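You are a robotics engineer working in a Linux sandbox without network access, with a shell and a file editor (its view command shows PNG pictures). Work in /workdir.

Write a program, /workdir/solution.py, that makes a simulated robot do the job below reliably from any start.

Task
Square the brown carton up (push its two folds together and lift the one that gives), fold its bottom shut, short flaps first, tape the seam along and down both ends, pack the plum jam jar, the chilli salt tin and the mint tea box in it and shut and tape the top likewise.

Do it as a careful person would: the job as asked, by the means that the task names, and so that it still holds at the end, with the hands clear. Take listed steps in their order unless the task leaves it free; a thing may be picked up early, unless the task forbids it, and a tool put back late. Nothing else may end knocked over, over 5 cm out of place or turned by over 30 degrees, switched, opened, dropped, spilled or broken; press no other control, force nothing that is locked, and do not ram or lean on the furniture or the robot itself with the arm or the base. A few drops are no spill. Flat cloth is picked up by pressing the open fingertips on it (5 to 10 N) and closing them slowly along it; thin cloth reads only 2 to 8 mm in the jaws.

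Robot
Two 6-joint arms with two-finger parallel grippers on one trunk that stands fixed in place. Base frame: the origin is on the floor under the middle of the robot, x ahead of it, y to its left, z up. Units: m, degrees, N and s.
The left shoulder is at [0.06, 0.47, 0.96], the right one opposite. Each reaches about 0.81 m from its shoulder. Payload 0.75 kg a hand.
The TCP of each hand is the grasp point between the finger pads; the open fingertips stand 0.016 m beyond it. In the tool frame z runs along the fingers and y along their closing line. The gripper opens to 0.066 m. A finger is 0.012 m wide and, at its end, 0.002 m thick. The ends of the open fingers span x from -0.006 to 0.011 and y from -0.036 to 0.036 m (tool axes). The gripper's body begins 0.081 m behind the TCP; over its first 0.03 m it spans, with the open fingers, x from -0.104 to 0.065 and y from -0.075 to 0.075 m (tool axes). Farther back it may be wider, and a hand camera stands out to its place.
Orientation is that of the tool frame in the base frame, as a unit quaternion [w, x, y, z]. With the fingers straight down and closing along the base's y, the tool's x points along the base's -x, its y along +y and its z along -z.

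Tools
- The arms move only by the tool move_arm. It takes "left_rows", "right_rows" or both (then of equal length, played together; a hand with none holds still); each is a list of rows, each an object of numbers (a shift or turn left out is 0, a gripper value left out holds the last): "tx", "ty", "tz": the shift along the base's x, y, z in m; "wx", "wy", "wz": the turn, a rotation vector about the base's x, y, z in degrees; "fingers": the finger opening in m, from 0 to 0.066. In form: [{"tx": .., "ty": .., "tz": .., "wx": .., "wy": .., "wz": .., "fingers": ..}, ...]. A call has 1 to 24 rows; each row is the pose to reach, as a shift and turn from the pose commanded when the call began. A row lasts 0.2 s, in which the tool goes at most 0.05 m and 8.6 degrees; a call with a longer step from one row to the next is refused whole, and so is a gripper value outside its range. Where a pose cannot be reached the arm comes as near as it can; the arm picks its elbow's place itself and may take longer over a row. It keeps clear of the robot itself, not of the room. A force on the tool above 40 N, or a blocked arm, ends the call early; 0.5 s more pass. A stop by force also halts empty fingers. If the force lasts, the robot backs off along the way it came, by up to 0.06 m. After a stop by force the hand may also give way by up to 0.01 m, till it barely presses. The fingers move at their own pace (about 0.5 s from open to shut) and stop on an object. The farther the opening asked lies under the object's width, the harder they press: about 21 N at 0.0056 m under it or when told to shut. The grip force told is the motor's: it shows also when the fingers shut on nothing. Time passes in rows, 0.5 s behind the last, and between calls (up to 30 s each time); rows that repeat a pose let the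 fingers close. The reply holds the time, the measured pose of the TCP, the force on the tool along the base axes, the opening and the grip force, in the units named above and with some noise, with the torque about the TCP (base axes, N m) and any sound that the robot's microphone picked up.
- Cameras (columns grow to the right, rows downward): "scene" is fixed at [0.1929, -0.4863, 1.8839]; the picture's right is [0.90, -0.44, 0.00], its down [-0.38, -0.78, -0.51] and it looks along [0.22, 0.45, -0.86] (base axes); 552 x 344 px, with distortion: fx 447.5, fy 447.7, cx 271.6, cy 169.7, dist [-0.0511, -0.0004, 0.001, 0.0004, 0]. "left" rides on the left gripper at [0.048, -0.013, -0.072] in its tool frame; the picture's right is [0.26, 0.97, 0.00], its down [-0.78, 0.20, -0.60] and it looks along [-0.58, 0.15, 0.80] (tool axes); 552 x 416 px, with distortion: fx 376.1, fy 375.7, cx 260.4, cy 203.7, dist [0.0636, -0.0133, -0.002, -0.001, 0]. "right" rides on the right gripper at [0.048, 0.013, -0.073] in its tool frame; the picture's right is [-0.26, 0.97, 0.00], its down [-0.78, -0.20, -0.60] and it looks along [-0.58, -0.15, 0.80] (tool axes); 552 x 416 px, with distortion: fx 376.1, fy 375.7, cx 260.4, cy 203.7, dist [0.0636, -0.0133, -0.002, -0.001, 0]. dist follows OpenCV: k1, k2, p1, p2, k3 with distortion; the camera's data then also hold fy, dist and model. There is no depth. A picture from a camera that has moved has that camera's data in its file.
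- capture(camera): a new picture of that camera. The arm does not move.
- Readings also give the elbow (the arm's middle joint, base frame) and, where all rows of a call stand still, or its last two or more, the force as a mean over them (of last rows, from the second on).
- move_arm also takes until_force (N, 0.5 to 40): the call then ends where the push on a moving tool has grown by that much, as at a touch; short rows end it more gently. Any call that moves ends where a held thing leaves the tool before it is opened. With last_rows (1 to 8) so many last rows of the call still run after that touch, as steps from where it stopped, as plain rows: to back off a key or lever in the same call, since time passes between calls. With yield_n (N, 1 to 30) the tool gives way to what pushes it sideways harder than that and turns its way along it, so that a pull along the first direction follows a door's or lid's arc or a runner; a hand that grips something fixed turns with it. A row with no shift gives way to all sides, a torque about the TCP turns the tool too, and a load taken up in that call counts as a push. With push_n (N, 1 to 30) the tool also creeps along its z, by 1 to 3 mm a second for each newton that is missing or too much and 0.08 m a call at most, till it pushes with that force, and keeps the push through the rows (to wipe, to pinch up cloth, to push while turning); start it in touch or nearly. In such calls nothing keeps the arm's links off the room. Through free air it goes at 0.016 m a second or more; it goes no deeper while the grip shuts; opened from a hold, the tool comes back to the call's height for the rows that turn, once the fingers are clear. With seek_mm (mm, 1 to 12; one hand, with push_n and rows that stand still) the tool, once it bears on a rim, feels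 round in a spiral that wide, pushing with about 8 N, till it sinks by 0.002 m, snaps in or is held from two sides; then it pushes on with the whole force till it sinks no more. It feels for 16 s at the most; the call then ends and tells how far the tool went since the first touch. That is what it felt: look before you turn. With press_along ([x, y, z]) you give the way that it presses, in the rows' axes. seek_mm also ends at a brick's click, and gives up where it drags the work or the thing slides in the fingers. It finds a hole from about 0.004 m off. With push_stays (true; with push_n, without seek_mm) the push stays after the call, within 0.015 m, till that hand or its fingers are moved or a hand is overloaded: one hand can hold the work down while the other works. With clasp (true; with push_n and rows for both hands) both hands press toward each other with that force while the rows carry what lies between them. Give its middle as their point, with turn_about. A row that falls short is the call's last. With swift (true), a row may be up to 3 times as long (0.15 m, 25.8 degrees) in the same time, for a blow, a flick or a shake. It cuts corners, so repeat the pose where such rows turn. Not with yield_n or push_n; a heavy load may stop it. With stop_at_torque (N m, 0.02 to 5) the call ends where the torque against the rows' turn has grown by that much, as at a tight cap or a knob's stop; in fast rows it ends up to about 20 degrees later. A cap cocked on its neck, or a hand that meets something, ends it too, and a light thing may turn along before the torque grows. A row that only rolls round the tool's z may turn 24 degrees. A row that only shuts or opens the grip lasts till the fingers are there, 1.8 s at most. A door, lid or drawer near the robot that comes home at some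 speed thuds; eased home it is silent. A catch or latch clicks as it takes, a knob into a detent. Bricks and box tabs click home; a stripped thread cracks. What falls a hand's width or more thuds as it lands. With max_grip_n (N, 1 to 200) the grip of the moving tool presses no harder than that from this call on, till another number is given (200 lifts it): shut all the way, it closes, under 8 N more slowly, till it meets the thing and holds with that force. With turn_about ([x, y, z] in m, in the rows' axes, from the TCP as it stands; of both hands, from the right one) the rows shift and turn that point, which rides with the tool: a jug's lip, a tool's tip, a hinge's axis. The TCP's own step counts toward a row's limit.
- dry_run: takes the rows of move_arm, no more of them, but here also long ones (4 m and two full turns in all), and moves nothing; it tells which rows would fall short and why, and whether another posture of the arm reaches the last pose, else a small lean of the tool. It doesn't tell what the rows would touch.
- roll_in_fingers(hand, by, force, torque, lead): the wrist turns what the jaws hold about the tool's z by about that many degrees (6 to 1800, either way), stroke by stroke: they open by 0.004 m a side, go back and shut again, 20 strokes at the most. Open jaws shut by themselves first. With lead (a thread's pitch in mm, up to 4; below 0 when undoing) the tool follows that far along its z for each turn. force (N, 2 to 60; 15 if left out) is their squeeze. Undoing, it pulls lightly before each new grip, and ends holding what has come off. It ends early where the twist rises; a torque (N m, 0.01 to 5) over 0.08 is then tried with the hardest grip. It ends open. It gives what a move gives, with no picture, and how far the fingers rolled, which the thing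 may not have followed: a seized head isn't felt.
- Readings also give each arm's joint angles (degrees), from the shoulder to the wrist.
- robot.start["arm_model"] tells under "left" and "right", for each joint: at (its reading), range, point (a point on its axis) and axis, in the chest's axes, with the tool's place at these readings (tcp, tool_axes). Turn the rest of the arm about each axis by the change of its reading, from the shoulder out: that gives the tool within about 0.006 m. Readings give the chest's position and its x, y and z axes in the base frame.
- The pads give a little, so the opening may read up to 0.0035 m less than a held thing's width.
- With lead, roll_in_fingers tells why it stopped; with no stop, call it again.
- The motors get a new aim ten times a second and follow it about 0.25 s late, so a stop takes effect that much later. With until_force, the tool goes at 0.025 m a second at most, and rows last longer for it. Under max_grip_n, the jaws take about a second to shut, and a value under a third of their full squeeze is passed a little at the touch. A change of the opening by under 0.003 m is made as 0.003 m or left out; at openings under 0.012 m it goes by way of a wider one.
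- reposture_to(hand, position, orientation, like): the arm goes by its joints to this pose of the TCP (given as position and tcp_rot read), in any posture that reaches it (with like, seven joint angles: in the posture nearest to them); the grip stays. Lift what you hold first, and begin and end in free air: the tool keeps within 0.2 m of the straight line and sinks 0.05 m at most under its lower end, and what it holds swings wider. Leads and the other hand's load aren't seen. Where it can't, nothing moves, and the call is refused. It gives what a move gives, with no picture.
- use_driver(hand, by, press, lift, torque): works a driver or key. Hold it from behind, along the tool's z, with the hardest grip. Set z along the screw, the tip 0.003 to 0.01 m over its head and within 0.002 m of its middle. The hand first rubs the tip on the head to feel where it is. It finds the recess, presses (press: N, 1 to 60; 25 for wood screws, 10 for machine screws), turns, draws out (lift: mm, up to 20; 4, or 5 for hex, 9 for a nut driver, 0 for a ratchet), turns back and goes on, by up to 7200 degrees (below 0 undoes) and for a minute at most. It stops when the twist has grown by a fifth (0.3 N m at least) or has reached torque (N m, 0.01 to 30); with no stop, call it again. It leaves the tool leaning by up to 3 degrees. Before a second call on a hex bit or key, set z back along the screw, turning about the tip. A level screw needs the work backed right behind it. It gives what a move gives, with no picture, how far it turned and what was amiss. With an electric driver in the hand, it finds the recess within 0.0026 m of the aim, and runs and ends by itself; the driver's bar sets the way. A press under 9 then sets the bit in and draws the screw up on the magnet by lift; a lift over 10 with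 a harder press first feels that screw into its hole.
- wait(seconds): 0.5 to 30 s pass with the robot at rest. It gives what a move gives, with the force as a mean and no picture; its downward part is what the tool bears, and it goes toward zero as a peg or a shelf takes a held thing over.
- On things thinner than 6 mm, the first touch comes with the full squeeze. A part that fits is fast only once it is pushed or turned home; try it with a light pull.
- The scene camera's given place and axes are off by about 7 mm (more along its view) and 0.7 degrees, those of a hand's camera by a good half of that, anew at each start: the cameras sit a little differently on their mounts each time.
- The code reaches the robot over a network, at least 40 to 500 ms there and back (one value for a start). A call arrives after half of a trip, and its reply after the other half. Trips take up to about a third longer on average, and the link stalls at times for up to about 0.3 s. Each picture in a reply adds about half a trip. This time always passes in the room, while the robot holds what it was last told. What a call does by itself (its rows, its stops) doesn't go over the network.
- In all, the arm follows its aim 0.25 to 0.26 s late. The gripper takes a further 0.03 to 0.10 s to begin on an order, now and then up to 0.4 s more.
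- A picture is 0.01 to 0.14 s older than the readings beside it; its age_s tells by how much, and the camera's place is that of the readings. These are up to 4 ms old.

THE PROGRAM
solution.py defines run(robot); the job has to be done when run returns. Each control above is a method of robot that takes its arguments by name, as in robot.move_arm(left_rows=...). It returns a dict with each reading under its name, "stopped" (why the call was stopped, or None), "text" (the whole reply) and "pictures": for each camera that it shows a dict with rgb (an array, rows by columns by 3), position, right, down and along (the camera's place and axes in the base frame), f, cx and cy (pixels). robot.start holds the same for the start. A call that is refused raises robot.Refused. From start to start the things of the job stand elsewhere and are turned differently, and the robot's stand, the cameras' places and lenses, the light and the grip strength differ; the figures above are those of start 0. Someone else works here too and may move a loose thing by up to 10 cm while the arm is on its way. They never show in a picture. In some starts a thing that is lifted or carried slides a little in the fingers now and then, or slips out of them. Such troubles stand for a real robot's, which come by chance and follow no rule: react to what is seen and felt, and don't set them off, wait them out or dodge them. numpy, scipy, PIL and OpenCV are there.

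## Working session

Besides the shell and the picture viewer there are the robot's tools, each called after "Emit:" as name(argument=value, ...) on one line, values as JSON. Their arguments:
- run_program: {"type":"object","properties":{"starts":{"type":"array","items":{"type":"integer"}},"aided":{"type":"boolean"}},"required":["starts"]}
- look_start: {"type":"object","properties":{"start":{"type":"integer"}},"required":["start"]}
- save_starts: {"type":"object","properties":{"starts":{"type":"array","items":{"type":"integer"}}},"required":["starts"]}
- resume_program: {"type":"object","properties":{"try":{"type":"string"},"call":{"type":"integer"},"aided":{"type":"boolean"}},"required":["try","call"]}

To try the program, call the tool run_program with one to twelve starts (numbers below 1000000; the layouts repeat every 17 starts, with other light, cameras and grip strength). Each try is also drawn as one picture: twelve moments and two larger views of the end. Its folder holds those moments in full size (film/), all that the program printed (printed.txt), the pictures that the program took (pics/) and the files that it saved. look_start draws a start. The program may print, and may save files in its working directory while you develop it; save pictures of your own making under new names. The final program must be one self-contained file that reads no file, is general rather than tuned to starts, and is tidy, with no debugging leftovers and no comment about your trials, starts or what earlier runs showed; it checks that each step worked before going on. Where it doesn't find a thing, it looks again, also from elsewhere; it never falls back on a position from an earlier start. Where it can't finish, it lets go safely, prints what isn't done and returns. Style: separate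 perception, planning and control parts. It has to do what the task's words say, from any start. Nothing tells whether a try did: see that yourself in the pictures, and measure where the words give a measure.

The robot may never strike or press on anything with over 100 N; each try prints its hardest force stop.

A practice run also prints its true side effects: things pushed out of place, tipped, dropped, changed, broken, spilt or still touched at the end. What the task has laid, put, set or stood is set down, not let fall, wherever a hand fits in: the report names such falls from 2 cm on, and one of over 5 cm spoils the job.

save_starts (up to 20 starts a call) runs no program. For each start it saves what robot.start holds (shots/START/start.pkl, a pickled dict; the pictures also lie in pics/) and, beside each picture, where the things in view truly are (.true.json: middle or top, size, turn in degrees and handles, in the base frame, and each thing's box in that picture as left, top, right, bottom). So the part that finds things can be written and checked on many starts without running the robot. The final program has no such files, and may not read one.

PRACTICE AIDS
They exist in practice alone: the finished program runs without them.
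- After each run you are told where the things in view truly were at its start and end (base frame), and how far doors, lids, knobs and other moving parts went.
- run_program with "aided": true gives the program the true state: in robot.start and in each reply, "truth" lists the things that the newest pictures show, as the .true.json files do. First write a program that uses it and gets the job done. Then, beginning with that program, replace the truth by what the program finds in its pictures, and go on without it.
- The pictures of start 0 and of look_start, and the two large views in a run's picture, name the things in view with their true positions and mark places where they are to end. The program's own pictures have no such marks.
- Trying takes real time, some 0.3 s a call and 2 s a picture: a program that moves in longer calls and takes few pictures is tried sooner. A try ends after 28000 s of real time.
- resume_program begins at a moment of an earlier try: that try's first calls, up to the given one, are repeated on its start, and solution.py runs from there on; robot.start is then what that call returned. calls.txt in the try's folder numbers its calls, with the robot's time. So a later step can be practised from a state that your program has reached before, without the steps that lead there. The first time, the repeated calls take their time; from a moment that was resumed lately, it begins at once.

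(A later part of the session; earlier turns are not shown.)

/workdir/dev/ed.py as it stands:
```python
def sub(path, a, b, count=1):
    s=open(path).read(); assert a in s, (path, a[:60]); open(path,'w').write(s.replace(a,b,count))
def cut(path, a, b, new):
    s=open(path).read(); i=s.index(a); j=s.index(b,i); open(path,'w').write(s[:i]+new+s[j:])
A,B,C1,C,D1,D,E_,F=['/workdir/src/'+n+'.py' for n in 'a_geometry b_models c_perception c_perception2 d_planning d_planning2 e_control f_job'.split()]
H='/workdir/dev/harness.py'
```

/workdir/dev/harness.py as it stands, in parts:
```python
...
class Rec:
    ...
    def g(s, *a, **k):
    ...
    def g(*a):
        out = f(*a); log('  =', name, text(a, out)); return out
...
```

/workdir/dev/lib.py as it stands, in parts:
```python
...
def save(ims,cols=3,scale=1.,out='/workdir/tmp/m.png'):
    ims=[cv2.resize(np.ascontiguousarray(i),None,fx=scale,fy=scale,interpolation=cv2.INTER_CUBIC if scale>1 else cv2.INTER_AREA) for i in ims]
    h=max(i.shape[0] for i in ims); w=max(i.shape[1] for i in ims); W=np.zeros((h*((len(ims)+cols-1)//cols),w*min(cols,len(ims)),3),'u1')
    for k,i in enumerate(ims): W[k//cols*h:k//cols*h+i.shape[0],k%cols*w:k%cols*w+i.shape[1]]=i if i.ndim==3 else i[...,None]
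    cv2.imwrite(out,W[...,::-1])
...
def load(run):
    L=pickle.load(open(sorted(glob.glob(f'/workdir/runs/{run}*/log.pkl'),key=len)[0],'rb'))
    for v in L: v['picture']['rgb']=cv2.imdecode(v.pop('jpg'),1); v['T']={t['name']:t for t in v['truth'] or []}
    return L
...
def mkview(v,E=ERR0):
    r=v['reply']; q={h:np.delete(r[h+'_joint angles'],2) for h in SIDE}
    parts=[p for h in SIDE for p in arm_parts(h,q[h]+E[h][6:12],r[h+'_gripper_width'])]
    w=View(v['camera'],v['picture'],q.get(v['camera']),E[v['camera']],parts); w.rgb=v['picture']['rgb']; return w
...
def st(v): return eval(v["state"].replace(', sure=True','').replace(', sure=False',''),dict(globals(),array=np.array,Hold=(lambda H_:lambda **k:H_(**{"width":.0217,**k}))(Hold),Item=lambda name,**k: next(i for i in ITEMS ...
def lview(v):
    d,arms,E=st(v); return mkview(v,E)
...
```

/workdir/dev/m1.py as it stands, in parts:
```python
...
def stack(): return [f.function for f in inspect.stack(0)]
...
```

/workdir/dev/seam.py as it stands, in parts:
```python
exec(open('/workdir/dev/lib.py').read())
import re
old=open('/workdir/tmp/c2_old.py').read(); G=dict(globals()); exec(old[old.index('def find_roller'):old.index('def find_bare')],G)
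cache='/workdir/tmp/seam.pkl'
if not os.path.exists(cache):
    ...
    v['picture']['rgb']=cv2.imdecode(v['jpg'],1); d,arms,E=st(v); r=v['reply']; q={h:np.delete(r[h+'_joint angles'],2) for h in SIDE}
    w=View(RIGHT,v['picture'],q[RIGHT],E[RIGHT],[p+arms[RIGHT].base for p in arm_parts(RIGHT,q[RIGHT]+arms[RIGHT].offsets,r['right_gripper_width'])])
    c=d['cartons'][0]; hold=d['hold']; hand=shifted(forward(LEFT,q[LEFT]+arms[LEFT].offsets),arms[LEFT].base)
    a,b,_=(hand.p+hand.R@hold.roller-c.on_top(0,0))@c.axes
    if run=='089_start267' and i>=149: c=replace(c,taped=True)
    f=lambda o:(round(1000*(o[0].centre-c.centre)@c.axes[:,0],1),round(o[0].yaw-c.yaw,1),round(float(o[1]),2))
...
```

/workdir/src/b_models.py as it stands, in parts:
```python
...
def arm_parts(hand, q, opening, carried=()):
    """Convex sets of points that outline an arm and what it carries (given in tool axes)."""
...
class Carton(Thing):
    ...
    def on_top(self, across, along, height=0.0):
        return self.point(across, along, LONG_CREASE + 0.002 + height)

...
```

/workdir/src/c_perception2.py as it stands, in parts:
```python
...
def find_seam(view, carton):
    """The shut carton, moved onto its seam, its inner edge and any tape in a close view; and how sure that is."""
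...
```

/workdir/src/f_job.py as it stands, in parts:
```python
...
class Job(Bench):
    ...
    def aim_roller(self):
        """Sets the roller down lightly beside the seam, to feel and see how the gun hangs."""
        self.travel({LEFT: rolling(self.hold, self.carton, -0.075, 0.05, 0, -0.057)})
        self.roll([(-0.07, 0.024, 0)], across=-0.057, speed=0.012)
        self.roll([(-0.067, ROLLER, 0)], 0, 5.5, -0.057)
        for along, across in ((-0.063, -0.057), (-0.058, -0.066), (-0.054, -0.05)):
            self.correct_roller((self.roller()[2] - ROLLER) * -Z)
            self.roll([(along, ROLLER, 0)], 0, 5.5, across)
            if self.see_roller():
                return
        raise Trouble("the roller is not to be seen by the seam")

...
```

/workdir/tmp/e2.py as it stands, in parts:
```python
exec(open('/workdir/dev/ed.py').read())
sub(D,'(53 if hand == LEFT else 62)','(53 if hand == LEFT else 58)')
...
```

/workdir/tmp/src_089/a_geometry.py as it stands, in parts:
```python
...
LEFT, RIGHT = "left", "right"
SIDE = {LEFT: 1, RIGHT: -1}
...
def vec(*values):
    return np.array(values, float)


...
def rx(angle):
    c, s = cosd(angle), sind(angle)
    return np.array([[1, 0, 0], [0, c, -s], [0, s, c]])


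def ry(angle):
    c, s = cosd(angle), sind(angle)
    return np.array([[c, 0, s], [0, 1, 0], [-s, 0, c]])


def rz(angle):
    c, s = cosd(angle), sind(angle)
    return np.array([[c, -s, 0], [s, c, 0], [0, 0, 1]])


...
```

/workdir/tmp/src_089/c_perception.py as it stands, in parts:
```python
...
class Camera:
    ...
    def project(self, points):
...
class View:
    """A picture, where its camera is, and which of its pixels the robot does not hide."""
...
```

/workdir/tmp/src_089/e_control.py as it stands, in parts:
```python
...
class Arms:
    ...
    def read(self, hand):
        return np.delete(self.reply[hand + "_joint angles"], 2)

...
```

```bash
cd /workdir && sed -n '497,546p' runs/089_start267/dev.txt | grep -v "^>\|settle" | cut -c1-175; cat > dev/seam2.py <<'E'
exec(open('/workdir/dev/lib.py').read())
S=pickle.load(open('/workdir/tmp/seam.pkl','rb')); ims=[]
for key in sys.argv[1:]:
    run,i,v=next(s for s in S if f'{s[0][-3:]}:{s[1]}'==key)
    v['picture']['rgb']=cv2.imdecode(v['jpg'],1); d,arms,E=st(v); r=v['reply']; q={h:np.delete(r[h+'_joint angles'],2) for h in SIDE}
    w=View(RIGHT,v['picture'],q[RIGHT],E[RIGHT],[p+arms[RIGHT].base for p in arm_parts(RIGHT,q[RIGHT]+arms[RIGHT].offsets,r['right_gripper_width'])])
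    c=d['cartons'][0]; im=v['picture']['rgb'].copy(); f,s=find_seam(w,replace(c,taped=c.taped or run=='089_start267'))
    for cc,col in ((c,(255,0,0)),(f,(0,255,0))):
        for a in (0,-.024,.024,-.077):
            for u in w.camera.project(np.array([cc.on_top(a,t) for t in np.arange(-.11,.07,.006)])): cv2.circle(im,tuple(np.round(u).astype(int)),1+(a==0),col,-1)
    ims.append(im[::-1,::-1])
save(ims,3)
E
python dev/seam2.py 267:149 267:150 171:71 184:101 261:137 179:131
```

```text
   499 locate travel n11 L lack[1 -3 4] F[-1 3 -0] w66   
   502 locate travel n5 L lack[-3 -0 -1] F[0 -2 0] w66   
   505 locate travel n5 L lack[-1 2 -1] F[2 -2 -0] w66   
  = carton pics 139.. shares [0.49, 0.49, 0.5, 0.48, 0.48, 0.47, 0.44, 0.45, 0.43, 0.54, 0.54, 0.54] cpu 6.5 found [383 23 790] -41.0 upr -4 [90 90 90 90] true [400 7 790] -41
   508 approach travel n21 L lack[0 2 1] F[-3 1 -1] w50   
   509 approach travel n18 L lack[-1 1 0] F[-3 0 1] w50   
  = tape gun pics 147.. shares [0.93] cpu 0.3 found [695 328 769] -20.2 true [698 322 769] -21.0 
   512 grip_handle move n3 L lack[-2 1 -0] F[0 -1 2] w50   
   514 grip_handle move n4 L lack[1 -1 -0] F[0 -0 1] w50   
   517 grip_handle grip n1 L lack[-2 1 -2] F[1 -1 1] w22   
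   518 take_gun shift n17 L lack[1 2 2] F[-0 -1 -8] w22   
   519 take_gun grip n1 L lack[1 1 2] F[1 -1 -7] w22   
   520 aim_roller travel n21 L lack[-5 -12 4] w21.8 roller [59 163 183] TRUE [75 254 131] lean 16 tilt 45 t6 -0.09 push[0 0 0]  
   521 aim_roller travel n21 L lack[-1 1 3] w21.8 roller [-40 -39 160] TRUE [-34 -29 161] lean 22 tilt 90 t6 -0.14 push[0 0 0]  
   522 aim_roller travel n13 L lack[-2 -0 -3] w21.8 roller [-54 -72 53] TRUE [-78 -70 55] lean 0 tilt 90 t6 -0.04 push[0 0 0]  
   523 aim_roller roll n3 L lack[1 2 1] w21.8 roller [-57 -70 24] TRUE [-82 -67 26] lean 0 tilt 89 t6 -0.08 push[0 0 0]  
   524 aim_roller roll n3 L lack[3 1 2] w21.8 roller [-60 -69 9] TRUE [-85 -67 11] lean 0 tilt 89 t6 -0.17 push[0 0 -6]  
   525 aim_roller roll n1 L lack[3 2 0] w21.8 roller [-58 -66 11] TRUE [-84 -62 11] lean -0 tilt 90 t6 -0.04 push[0 0 -6]  
  = find_roller [2 5 0] 0.93
  = find_seam 21.5 -4.5 0.87
   527 tape_near_end roll n2 L lack[0 -1 3] w21.8 roller [-78 -69 28] TRUE [-84 -65 27] lean -0 tilt 89 t6 -0.09 push[0 0 0]  
   528 tape_near_end roll n8 L lack[0 1 3] w21.8 roller [-0 -140 -43] TRUE [-7 -136 -43] lean -0 tilt 89 t6 -0.06 push[0 0 0]  
   529 lay roll n2 L lack[2 1 4] w21.8 roller [-1 -135 -54] TRUE [-11 -131 -53] lean 0 tilt 89 t6 -0.11 push[0 0 0]  
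   530 lay roll n3 L lack[-11 -4 4] w23.5 roller [6 -102 -52] TRUE [-5 -122 -57] lean 5 tilt 89 t6 0.69 push[0 8 0]  !rip
   531 lay roll n7 L lack[-12 -6 6] w23.5 roller [5 -100 -12] TRUE [-6 -120 -17] lean 5 tilt 89 t6 0.75 push[0 8 0]  !snap, rip
   532 tape_near_end roll n2 L lack[-11 -5 5] w23.3 roller [5 -103 -4] TRUE [-6 -122 -9] lean 5 tilt 89 t6 0.09 push[0 3 1]  
   533 tape_near_end roll n5 L lack[-3 -2 -1] w21.8 roller [1 -117 26] TRUE [-12 -115 24] lean 0 tilt 89 t6 -0.03 push[0 0 0]  
   534 lay roll n3 L lack[-1 2 3] w21.8 roller [1 -94 22] TRUE [-12 -92 20] lean 0 tilt 89 t6 -0.07 push[0 0 0]  
   535 lay roll n4 L lack[-1 -1 -1] w21.8 roller [1 -95 12] TRUE [-13 -94 11] lean 1 tilt 89 t6 -0.16 push[0 0 -9]  
   536 lay roll n5 L lack[6 4 -2] w21.8 roller [-1 -76 13] TRUE [-16 -72 11] lean 0 tilt 89 t6 -0.04 push[0 0 -9]  
   537 lay roll n4 L lack[1 0 -0] w21.8 roller [6 -94 25] TRUE [-9 -91 23] lean -0 tilt 88 t6 -0.00 push[0 0 0]  
   538 lay roll n4 L lack[0 1 -2] w21.8 roller [8 -96 13] TRUE [-11 -91 11] lean -0 tilt 88 t6 -0.22 push[0 0 -11]  !rip
   539 lay roll n5 L lack[7 4 -2] w21.8 roller [5 -77 13] TRUE [-12 -73 11] lean 0 tilt 88 t6 -0.13 push[0 0 -11]  !rip
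   540 tape_seam shift n6 R lack[2 -0 1] w0.2 roller [-1 -77 12] TRUE [-14 -71 11] lean -0 tilt 88 t6 -0.12 push[0 0 -11]  
   541 tape_seam move n5 R lack[-2 0 -3] w0.2 roller [-1 -77 12] TRUE [-11 -70 11] lean -0 tilt 88 t6 -0.07 push[0 0 -11]  
  = find_roller [13 -3 0] 0.93
  = find_seam 19.0 -1.0 0.32
   543 tape_seam move n1 R lack[-2 -2 1] w0.2 roller [-1 -77 11] TRUE [-12 -71 11] lean 0 tilt 88 t6 -0.11 push[0 0 -11] | [400 8 790] -41.0 upr -3 [90 90 90 90] 
```

View /workdir/tmp/m.png

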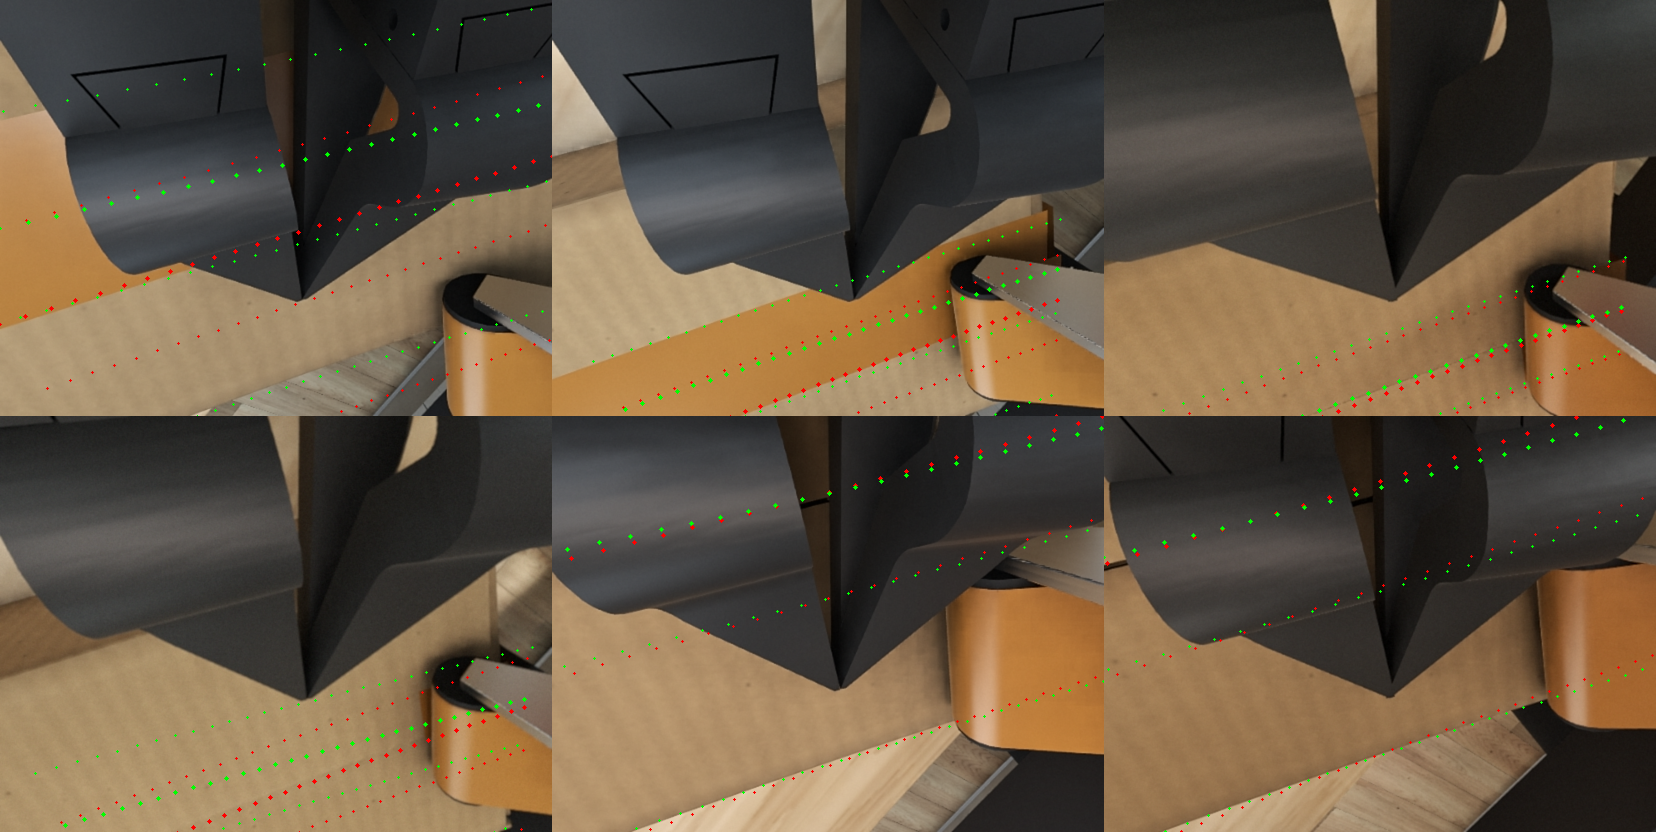

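```bash
cd /workdir && python - <<'E'
exec(open('/workdir/dev/ed.py').read())
sub(F,'((-0.063, -0.057), (-0.058, -0.066), (-0.054, -0.05))','((-0.063, -0.057), (-0.059, -0.067), (-0.055, -0.078), (-0.06, -0.048))')
E
sed -n '/^Edges\|^def line_edges/,/^def flat_shape\|^def flat_edges/p' src/c_perception.py | head -60; sed -n '/^class View/,/^def nudged/p' src/c_perception.py | head -75;  OMP_NUM_THREADS=1 python - <<'E'
exec(open('/workdir/dev/lib.py').read())
ims=[]
for run,i,zs in (('089_start173',133,(.029,)),('089_start173',138,(.029,)),('089_start266',72,(.029,)),('089_start173',130,(.024,-.027))):
    L=load(run); v=L[i]; w=lview(v); g=v['T']['red tape gun']; print(g)
    fl=g['tilt']>90; R=rz(g['yaw'])@(ry(-3.5)@rx(180) if fl else np.eye(3)); o=vec(*g['centre'])+R@vec(.1415,-.0505,0)
    for z in zs:
        X_,Y_=np.meshgrid(np.arange(-.31,.04,.0005),np.arange(.13,-.03,-.0005)); P=o+np.stack([X_,Y_,0*X_+(-z if fl else z)],-1)@R.T
        u=w.camera.project(P).astype('f4'); im=cv2.remap(w.rgb,u[...,0],u[...,1],cv2.INTER_LINEAR)
        for x in np.arange(-.3,.04,.05): im[::4,int(round((x+.31)/.0005))]=(0,255,0)
        for y in (0,.05,.1): im[int(round((.13-y)/.0005)),::4]=(0,255,0)
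        ims.append(im)
save(ims,2)
E
```

```text
Edges = namedtuple("Edges", "points along kind contrast")
Match = namedtuple("Match", "index pixels normals tried")


@dataclass(frozen=True)
class Camera:
    position: np.ndarray
    axes: np.ndarray                            # right, down and along, as columns
    focal: np.ndarray
    middle: np.ndarray
    distortion: np.ndarray

    def project(self, points):
        local = (points - self.position) @ self.axes
        depth = np.maximum(local[..., 2], 1e-3)
        x, y = local[..., 0] / depth, local[..., 1] / depth
        k1, k2, p1, p2 = self.distortion[:4]
        r2 = np.minimum(x * x + y * y, 1.5)
        scale = 1 + r2 * (k1 + r2 * k2)
        return np.stack([x * scale + 2 * p1 * x * y + p2 * (r2 + 2 * x * x),
                         y * scale + 2 * p2 * x * y + p1 * (r2 + 2 * y * y)], -1) * self.focal + self.middle

    def moved(self, shift, turn, about):
        return replace(self, position=about + shift + turn @ (self.position - about), axes=turn @ self.axes)


def sample(image, pixels):
    """The image's values at any array of pixels; zero outside it."""
    flat = pixels.reshape(-1, 2).astype(np.float32)
    rows = np.vstack([flat, np.zeros((-len(flat) % 1024, 2), np.float32)]).reshape(-1, 1024, 2)
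    values = cv2.remap(image, rows, None, cv2.INTER_LINEAR)
    return values.reshape(-1, *image.shape[2:])[:len(flat)].reshape(pixels.shape[:-1] + image.shape[2:])


def blur(image, sigma):
    return cv2.GaussianBlur(image, (0, 0), sigma)


class View:
    """A picture, where its camera is, and which of its pixels the robot does not hide."""

    def __init__(self, name, picture, joints, errors, hiding):
        self.name, self.joints = name, joints
        u, _, v = np.linalg.svd(np.column_stack([picture["right"], picture["down"], picture["along"]]))
        self.given = Camera(vec(*picture["position"]), u @ v, vec(picture["f"], picture.get("fy", picture["f"])),
                            vec(picture["cx"], picture["cy"]), vec(*picture.get("dist", np.zeros(5))))
        self.camera = self.corrected(errors)
        self.log = blur(np.log(picture["rgb"].astype(np.float32) + 12), 0.7)
        free = np.ones(self.log.shape[:2], np.uint8)
        for part in hiding:
            ahead = part[(part - self.camera.position) @ self.camera.axes[:, 2] > 0.015]
            if len(ahead) > 2:
                cv2.fillConvexPoly(free, cv2.convexHull(self.camera.project(ahead).astype(np.int32)), 0)
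        margin = 7 if name == SCENE else 31
        self.free = cv2.erode(free, np.ones((margin, margin))).astype(np.float32)
        self.maps = {}

    def corrected(self, errors):
        """The camera, given the errors (mm and degrees) of its mount and of its arm's joints and place."""
        camera = self.given
class View:
    """A picture, where its camera is, and which of its pixels the robot does not hide."""

    def __init__(self, name, picture, joints, errors, hiding):
        self.name, self.joints = name, joints
        u, _, v = np.linalg.svd(np.column_stack([picture["right"], picture["down"], picture["along"]]))
        self.given = Camera(vec(*picture["position"]), u @ v, vec(picture["f"], picture.get("fy", picture["f"])),
                            vec(picture["cx"], picture["cy"]), vec(*picture.get("dist", np.zeros(5))))
        self.camera = self.corrected(errors)
        self.log = blur(np.log(picture["rgb"].astype(np.float32) + 12), 0.7)
        free = np.ones(self.log.shape[:2], np.uint8)
        for part in hiding:
            ahead = part[(part - self.camera.position) @ self.camera.axes[:, 2] > 0.015]
            if len(ahead) > 2:
                cv2.fillConvexPoly(free, cv2.convexHull(self.camera.project(ahead).astype(np.int32)), 0)
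        margin = 7 if name == SCENE else 31
        self.free = cv2.erode(free, np.ones((margin, margin))).astype(np.float32)
        self.maps = {}

    def corrected(self, errors):
        """The camera, given the errors (mm and degrees) of its mount and of its arm's joints and place."""
        camera = self.given
        camera = camera.moved(camera.axes @ errors[:3] / 1000, from_rotvec(camera.axes @ errors[3:6]), camera.position)
        if self.name == SCENE:
            return camera
        read, true = forward(self.name, self.joints), forward(self.name, self.joints + errors[6:12])
        return camera.moved(true.p - read.p + errors[12:] / 1000, true.R @ read.R.T, read.p)

    def scale(self, point):
        """Pixels to the metre at a point."""
        return self.camera.focal[0] / np.linalg.norm(point - self.camera.position)

    def sees(self, points, boxes=()):
        """Which points are in the picture, with neither the robot nor a box before them."""
        seen = sample(self.free, self.camera.project(points)) > 0.99
        for box in boxes:
            start = (points - box.centre) @ box.axes
            ray = (self.camera.position - points) @ box.axes + 1e-12
            ends = (np.stack([-box.half, box.half])[:, None] * 0.999 - start) / ray
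            enter, leave = ends.min(0).max(1), ends.max(0).min(1)
            seen &= (enter > leave) | (leave * np.linalg.norm(ray, axis=1) < 0.001)
        return seen

    def shows(self, edges, boxes):
        """Which edge points are to be seen, and not end-on."""
        ray = edges.points - self.camera.position
        return self.sees(edges.points, boxes) & (np.abs((ray * edges.along).sum(1)) < 0.96 * np.linalg.norm(ray, axis=1))

    def tints(self, points):
        """How much redder than green, and greener than blue, the picture is at points than the table is."""
        table = TABLE * Z + table_grid((0.3, -0.5), (0.7, 0.55), 0.02)
        wood = sample(self.log, self.camera.project(table[self.sees(table)]))
        wood = np.median(wood, 0) if len(wood) > 40 else vec(0.33, 0.2, 0)
        return -np.diff(sample(self.log, self.camera.project(points)) - wood, axis=-1)

    def maps_at(self, point, slack, contrast):
        """Edge maps that allow for so many metres of error near a point."""
        level = max(0, round(np.log(slack * self.scale(point) / 1.5) / np.log(1.25)))
        if (level, contrast) not in self.maps:
            self.maps[level, contrast] = self.edge_maps(1.5 * 1.25 ** level, contrast)
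        return self.maps[level, contrast]

    def edge_maps(self, slack, contrast):
        """How much an edge of each direction stands out within so many pixels of each pixel."""
        smooth = blur(self.log, max(0.6, slack / 4))
        dx, dy = (cv2.Sobel(smooth, -1, *order) / 8 for order in ((1, 0), (0, 1)))
        xx, xy, yy = (blur((a * b).sum(2), max(1.0, slack / 3)) for a, b in ((dx, dx), (dx, dy), (dy, dy)))
        size = np.sqrt(np.hypot(xx - yy, 2 * xy))
        strength = size / (size + 0.4 * contrast / max(1.0, slack / 4)) * self.free
        direction = np.degrees(np.arctan2(2 * xy, xx - yy)) / 2
        maps = []
        for turn in np.arange(TURNS) * 180 / TURNS:
            found = blur((strength * np.exp(-(wrap(direction - turn, 180) / 14) ** 2)).astype(np.float32), slack / 2)
            maps.append((found - blur(found, 3 * slack)) * self.free)
        return np.vstack(maps)
{'name': 'red tape gun', 'centre': [0.405, 0.426, 0.767], 'size': [0.307, 0.125, 0.058], 'yaw': -29.0, 'tilt': 176, 'foot_top_z': [0.727, 0.808], 'handles': [[0.332, 0.487, 0.761]]}
{'name': 'red tape gun', 'centre': [0.414, 0.437, 0.767], 'size': [0.307, 0.125, 0.058], 'yaw': -33.0, 'tilt': 176, 'foot_top_z': [0.727, 0.808], 'handles': [[0.345, 0.502, 0.761]]}
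{'name': 'red tape gun', 'centre': [0.327, 0.429, 0.767], 'size': [0.307, 0.125, 0.058], 'yaw': 69.0, 'tilt': 176, 'foot_top_z': [0.727, 0.808], 'handles': [[0.278, 0.347, 0.761]]}
{'name': 'red tape gun', 'centre': [0.49, 0.198, 0.769], 'size': [0.307, 0.125, 0.058], 'yaw': 8.0, 'tilt': 0, 'foot_top_z': [0.74, 0.798], 'handles': [[0.401, 0.167, 0.769]]}
```

```bash
cd /workdir && ls && wc -l src/*.py && cat dev/mk.sh && cat dev/ed.py
```

```text
dev
pics
runs
shots
solution.py
src
start0
tmp
   175 src/a_geometry.py
   175 src/b_models.py
   339 src/c_perception.py
   270 src/c_perception2.py
   162 src/d_planning.py
   316 src/d_planning2.py
   180 src/e_control.py
   806 src/f_job.py
  2423 total
#!/bin/bash
# mk.sh final | mk.sh dev [extra python text]
cd /workdir; cat src/[a-f]_*.py > solution.py
if [ "$1" = dev ]; then cat dev/harness.py >> solution.py; echo "$2" >> solution.py; fi
python -c "compile(open('solution.py').read(),'s','exec')"
def sub(path, a, b, count=1):
    s=open(path).read(); assert a in s, (path, a[:60]); open(path,'w').write(s.replace(a,b,count))
def cut(path, a, b, new):
    s=open(path).read(); i=s.index(a); j=s.index(b,i); open(path,'w').write(s[:i]+new+s[j:])
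A,B,C1,C,D1,D,E_,F=['/workdir/src/'+n+'.py' for n in 'a_geometry b_models c_perception c_perception2 d_planning d_planning2 e_control f_job'.split()]
H='/workdir/dev/harness.py'
```

```bash
cd /workdir && cat src/f_job.py | head -330
```

```text
# ======================================================================================
# The job
# ======================================================================================

VANTAGES = (0 * Z, -0.14 * X, 0.17 * Y, -0.17 * Y)      # where a hand looks for it, from that place
UNTAPED = {"near end": 3, "near half": 5, "far half": 5, "far end": 3}      # spots of the tape's path without tape


def require(condition, otherwise):
    if not condition:
        raise Trouble(otherwise)


class Bench:
    """Keeps track of the things on the table, and brings the hands to them."""

    def __init__(self, robot):
        self.arms = Arms(robot)
        self.eyes = Eyes(robot, self.arms)
        self.cartons = []               # what the carton may be like, the likeliest first
        self.gun, self.gun_home, self.hold = None, None, None
        self.gun_fell = False
        self.things = {}                # those that still stand outside
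        self.packed = {}                # the slots of the others

    @property
    def carton(self):
        return self.cartons[0]

    def expect(self, carton):
        self.cartons = [carton, self.carton]

    def obstacles(self, but=None):
        if self.gun is None:
            return [CLUTTER, leaflet_zone()]
        things = [self.carton, *self.things.values()] + ([] if self.hold else [self.gun])
        return [leaflet_zone(self.gun_home)] + [box for thing in things if thing is not but for box in thing.boxes()]

    def travel(self, targets, but=None):
        self.arms.travel(targets, self.obstacles(but))

    def step_aside(self, *hands):
        self.travel({hand: ASIDE for hand in hands})

    def locate(self, name, find, guesses, hands, spare):
        """Looks near the guesses and widely round them; then again, with a spare hand from several places."""
        found, share = track(find, self.eyes.views(hands), guesses)
        expected = any(np.linalg.norm(found.centre - guess.centre) < 2 * NEARBY for guess in guesses)
        if share > (SURE if hands or expected else CERTAIN):
            return found
        self.step_aside(*spare)
        for vantage in [found.centre] * int(share > SURE) + [guesses[0].centre + shift for shift in VANTAGES]:
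            with suppress(OutOfReach):
                self.travel({spare[0]: overlooking(spare[0], vantage)})
            found, share = track(find, self.eyes.views(spare[:1]), guesses)
            if share > SURE:
                self.step_aside(spare[0])
                return found
        raise Trouble(f"the {name} is not to be seen")

    def see_carton(self, hands=(LEFT, RIGHT), spare=(LEFT, RIGHT)):
        carton = self.locate("carton", find_carton, self.cartons, hands, spare)
        self.cartons = [carton if carton.attitude == "flat" else replace(carton, play=np.minimum(carton.play, 8))]

    def see_gun(self, hands=(LEFT,), spare=(LEFT,)):
        def find(views, gun, radius):
            if radius == NEARBY:
                return find_gun(views, gun, radius, 14)
            return best_fit(find_gun(views, replace(gun, flipped=side), 0.3, 180) for side in {False, self.gun_fell})

        self.gun = self.locate("tape gun", find, [self.gun], hands, spare)

    def see_thing(self, item, hands=(RIGHT,)):
        others = [thing for thing in self.things.values() if thing.item != item]
        others += [in_slot(self.carton, *packed) for packed in self.packed.items()]

        def find(views, thing, radius):
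            return find_standing(views, thing, radius if radius == NEARBY else 0.33, others)

        self.things[item] = self.locate(item.name, find, [self.things[item]], hands, (RIGHT,))

    def see_things(self):
        """Finds the things to pack. Of the two round ones, the tin is the one with the warmer top."""
        self.things = {}
        for item in ITEMS:
            self.things[item] = Standing(vec(0.45, -0.27, TRAY + item.height), 0, item)
            self.see_thing(item, ())
        jar, tin = ITEMS[:2]
        if self.things[jar].warmth > self.things[tin].warmth:
            self.things.update({item: Standing(vec(*self.things[other].centre[:2], TRAY + item.height), 0, item)
                                for item, other in ((jar, tin), (tin, jar))})
            self.see_thing(jar, ())
            self.see_thing(tin, ())

    def approach(self, hover, look):
        """Goes to the poses that hover() gives and looks from there, till the thing is where they expect it."""
        for _ in range(4):
            aims = hover()
            self.travel(aims)
            arrived = both(self.arms.goal)
            look()
            if all(np.linalg.norm(pose.p - aims[hand].p) < 0.015 for hand, pose in hover().items()):
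                if any(np.linalg.norm(self.arms.goal(hand).p - arrived[hand].p) > 0.001 for hand in aims):
                    self.travel(hover())
                return
        raise Trouble("a thing does not stay where it is")

    def approach_carton(self, hover):
        attitude = self.carton.attitude

        def look():
            self.see_carton()
            require(self.carton.attitude == attitude, "the carton does not lie as it did")

        self.approach(lambda: hover(self.carton), look)

    def see_flat(self):
        """Finds the flat carton. The scene camera is not used again if it misses what a hand's camera sees."""
        self.eyes.fixed = [SCENE]
        flat, share = find_flat(self.eyes.views(()))
        if share < CERTAIN:
            self.travel({LEFT: overlooking(LEFT, vec(0.42, 0.05, TABLE))})
            seen, sure = find_flat([self.eyes.view(LEFT)])
            if sure > share and (share < SURE or np.linalg.norm(seen.centre - flat.centre) > 0.06):
                flat, share, self.eyes.fixed = seen, sure, []
        require(share > SURE, "the flat carton is not to be seen")
        return flat

    def survey(self):
        """Finds all things, and learns the errors of the arms and cameras from views of the flat carton."""
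        self.gun = None
        self.travel(both(lambda hand: PARKED))
        for hand in SIDE:
            self.arms.reposture(hand, PARKED)
        flat, views = self.see_flat(), []
        for hand in SIDE:
            for q in calibration_postures(hand, flat):
                self.travel({hand: q})
                views.append(self.eyes.view(hand))
            self.travel({hand: PARKED})
        fixed = self.eyes.views(())
        if fixed:
            again, share = fit_pose(fixed, flat_shape, flat)
            require(share > SURE and np.linalg.norm(again.centre - flat.centre) < 0.003, "the carton has been moved")
        self.eyes.errors, flat = calibrate(fixed, views, flat)
        for hand in SIDE:
            self.arms.set_errors(hand, self.eyes.errors[hand][6:12], self.eyes.errors[hand][12:] / 1000)
        self.cartons = [flat]
        self.see_things()
        self.gun = self.locate("tape gun", lambda views, gun, _: find_gun(views, gun, 0.28, 60),
                               [Gun(vec(0.58, 0.32, GUN_HEIGHT), 0)], (), (LEFT,))


class Job(Bench):
    """The steps of the job. Each looks first at what is left to do, so that it can be tried again."""

    def __init__(self, robot):
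        super().__init__(robot)
        self.slots, self.carried = None, None
        self.bare = None                # how many spots in each part of the tape's path lack tape

    # ---- The tape gun ----

    def grip_handle(self, grasp):
        """Takes the gun's handle in a grip so light that the gun can swing in it."""
        arms = self.arms
        arms.move(LEFT, shifted(grasp, 0.045 * Z))
        arms.settle(LEFT)
        arms.move(LEFT, grasp, speed=0.012)
        arms.settle(LEFT)
        arms.grip([LEFT], 0.0, max_grip_n=13)
        require(0.016 < arms.width(LEFT) < 0.028, "the fingers have missed the tape gun's handle")

    def release_handle(self, place):
        self.arms.grip([LEFT], 0.05)
        self.gun, self.hold = place, None
        self.arms.shift({LEFT: 0.05 * Z}, speed=0.012)

    def take_gun(self):
        """Lifts the gun, which swings down till its handle rests against the hand."""
        arms = self.arms
        self.approach(lambda: {LEFT: gun_hover(gun_grasp(self.gun))}, self.see_gun)
        self.gun_home = self.gun_home or self.gun
        self.grip_handle(gun_grasp(self.gun))
        self.set_hold(HANGING)
        arms.shift({LEFT: 0.165 * Z}, speed=0.01)
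        arms.grip([LEFT], 0.0, max_grip_n=200)
        require(arms.width(LEFT) > 0.016, "the tape gun has left the hand")
        self.set_hold(HANGING._replace(width=arms.width(LEFT)))

    def set_hold(self, hold):
        self.hold = hold
        self.arms.carry(LEFT, gun_load(hold))

    def put_gun(self, place):
        """Lays the gun down nose first; it swings back in the fingers as the handle sinks."""
        arms, skew = self.arms, wrap(heading(gun_grasp(place).R[:, 0]) - place.yaw)
        middle = place.point(*GUN_MIDDLE)
        place = Gun(middle + rz(skew) @ (place.centre - middle), place.yaw + skew)
        end = gun_grasp(place)._replace(opening=0.0)
        self.travel({LEFT: shifted(end, place.axes @ vec(0.02, 0, 0.16))})
        arms.move(LEFT, shifted(end, place.axes @ vec(0.02, 0, 0.11)))
        arms.settle(LEFT)
        arms.move(LEFT, shifted(end, place.axes @ vec(0.008, 0, 0.05)), speed=0.008)
        arms.carry(LEFT, NO_LOAD._replace(weight=2.0))
        arms.move(LEFT, end, speed=0.006)
        arms.carry(LEFT, NO_LOAD)
        arms.move(LEFT, end)
        self.release_handle(place)
        arms.move(LEFT, gun_hover(gun_grasp(place)))
        self.see_gun()

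    def recover_gun(self):
        """Finds the fallen gun, and sees to it that the left hand can take it again."""
        def overlook():
            return {LEFT: overlooking(LEFT, self.gun.point(*GUN_MIDDLE))}

        self.see_gun(())
        self.approach(overlook, self.see_gun)
        if not handy(self.gun, self.obstacles(but=self.gun)):
            self.relay_gun()
            self.approach(overlook, self.see_gun)
        require(handy(self.gun, self.obstacles(but=self.gun)), "the tape gun does not lie ready to hand")
        self.gun_fell = False

    def relay_gun(self):
        """Lifts the gun by the end of its handle till it dangles, and lays it out the right way up."""
        arms = self.arms
        grasp, laying = relaying(self.gun, self.obstacles(but=self.gun))
        self.travel({LEFT: shifted(grasp, 0.1 * Z)})
        self.grip_handle(grasp)
        arms.carry(LEFT, DANGLING)
        arms.shift({LEFT: 0.3 * Z}, speed=0.015)
        self.travel({LEFT: laying[0]}, but=self.gun)
        arms.carry(LEFT, NO_LOAD._replace(weight=2.0))
        arms.move(LEFT, *laying, speed=0.012)
        arms.carry(LEFT, NO_LOAD)
        self.release_handle(GUN_REST)

    # ---- Squaring the carton up and standing it bottom up ----

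    def lay_out(self):
        """Drags the flat carton to where there is room to square it."""
        arms = self.arms
        for _ in range(5):
            place, crowded = squaring_place(self.carton, self.gun, self.things.values())
            if crowded and np.linalg.norm(self.gun.centre - GUN_REST.centre) > 0.03:
                self.take_gun()
                self.put_gun(GUN_REST)
                continue
            if (np.abs(self.carton.centre - place.centre) < (0.009, 0.015, 1)).all() and abs(wrap(self.carton.yaw)) < 4.5:
                return
            self.approach_carton(lambda flat: raised(dragging(drag_stroke(flat, place))[0], 0.05))
            stroke = drag_stroke(self.carton, place)
            steps, press = dragging(stroke), both(lambda hand: -4 * Z)
            arms.follow([raised(steps[0], 0.008)])
            arms.follow(steps[:1], speed=0.005, push=press)
            self.expect(stroke[-1])
            arms.follow(steps[1:], speed=0.01, push=press)
            arms.shift(both(lambda hand: 0.005 * Z))
            arms.shift(both(lambda hand: 0.05 * Z))
            self.see_carton()
        raise Trouble("the flat carton does not follow the fingers")

    def feel_table(self, flat):
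        """Sets both hands' fingertips on the table beside the flat carton, which tells their true height."""
        arms = self.arms
        step = {LEFT: pinning(flat, 0.018, 0.001), RIGHT: shifted(hooking(flat, 2), flat.axes @ vec(0, -0.016, -0.001))}
        arms.follow([raised(step, 0.014)])
        arms.settle(LEFT, RIGHT)
        arms.follow([step], speed=0.005, push=both(lambda hand: -5.5 * Z))
        for hand in SIDE:
            arms.arm[hand].base = arms.arm[hand].base + arms.lack(hand)[2] * Z
        arms.follow([{LEFT: pinning(flat, 0.012, 0.0075), RIGHT: step[RIGHT]}], speed=0.005)
        arms.settle(LEFT)

    def pin(self, flat):
        """Slides the left fingertips against the upper layer's edge and presses the lower layer down."""
        arms = self.arms
        for height in (0.0075, 0.009, 0.006):
            arms.move(LEFT, pinning(flat, 0.012, height), speed=0.005)
            arms.settle(LEFT)
            arms.move(LEFT, pinning(flat, -0.003, height), speed=0.004)
            arms.move(LEFT, pinning(flat, -0.003, 0.0045), push=-8.3 * Z)
            if abs(arms.lack(LEFT)[2]) < 0.002:
                return
            arms.move(LEFT, pinning(flat, -0.003, 0.014))
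        raise Trouble("the left fingertips find no hold on the flat carton's lower layer")

    def square_up(self):
        arms = self.arms
        self.see_carton(())
        if self.carton.attitude == "flat":
            self.lay_out()
            self.approach_carton(lambda flat: raised({LEFT: pinning(flat, 0.018, 0), RIGHT: hooking(flat, 2)}, 0.06))
            flat = self.carton
            require(abs(flat.centre[0] - SQUARING_X) < 0.025 and abs(flat.yaw) < 10, "the flat carton has been moved")
            self.feel_table(flat)
            self.pin(flat)
            arms.move(RIGHT, hooking(flat, 2), speed=0.004, push=hook_push(flat, 0))
            flat = replace(flat, centre=flat.centre - arms.lack(RIGHT)[1] * Y)
            self.expect(opened(flat, 90))
            for start, end in zip((2, 8, 15, 30, 60), (8, 15, 30, 60, 90)):
                arms.move(RIGHT, *(hooking(flat, angle) for angle in np.linspace(start, end, 4)),
                          speed=0.007, push=hook_push(flat, end))
            arms.move(RIGHT, *(hooking(flat, angle) for angle in np.linspace(90, 135, 8)), speed=0.01, push=vec(0, 1, -3))
            arms.wait(13)
            arms.shift({LEFT: 0.005 * Z})
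            arms.move(LEFT, pinning(flat, 0.016, 0.012), pinning(flat, 0.03, 0.08), speed=0.012)
            arms.move(RIGHT, *(hooking(flat, angle) for angle in np.linspace(135, 78, 8)), speed=0.012)
            arms.shift({RIGHT: vec(0, -0.02, 0.04)})
            self.see_carton()
        require(self.carton.attitude == "lying" and abs(self.carton.shear) < 12, "the carton has not opened square")

    def stand_up(self):
        arms = self.arms
        self.see_carton()
        if self.carton.attitude == "lying":
            self.approach_carton(lambda carton: pinching(carton, 0, 0.05, 0.04))
            arms.follow([pinching(self.carton, 0, 0.05)], speed=0.015)
            arms.grip(SIDE, 0.0, max_grip_n=200)
            steps, stood = standing_up(self.carton)
            self.expect(stood)
            arms.follow(steps, speed=0.025)
            arms.follow([pinching(stood, 90, 0.0)], speed=0.008)
            arms.grip(SIDE, 0.04)
            arms.follow([pinching_from_above(stood, 0.04), raised(pinching_from_above(stood, 0.04), 0.04)])
            self.see_carton()
```

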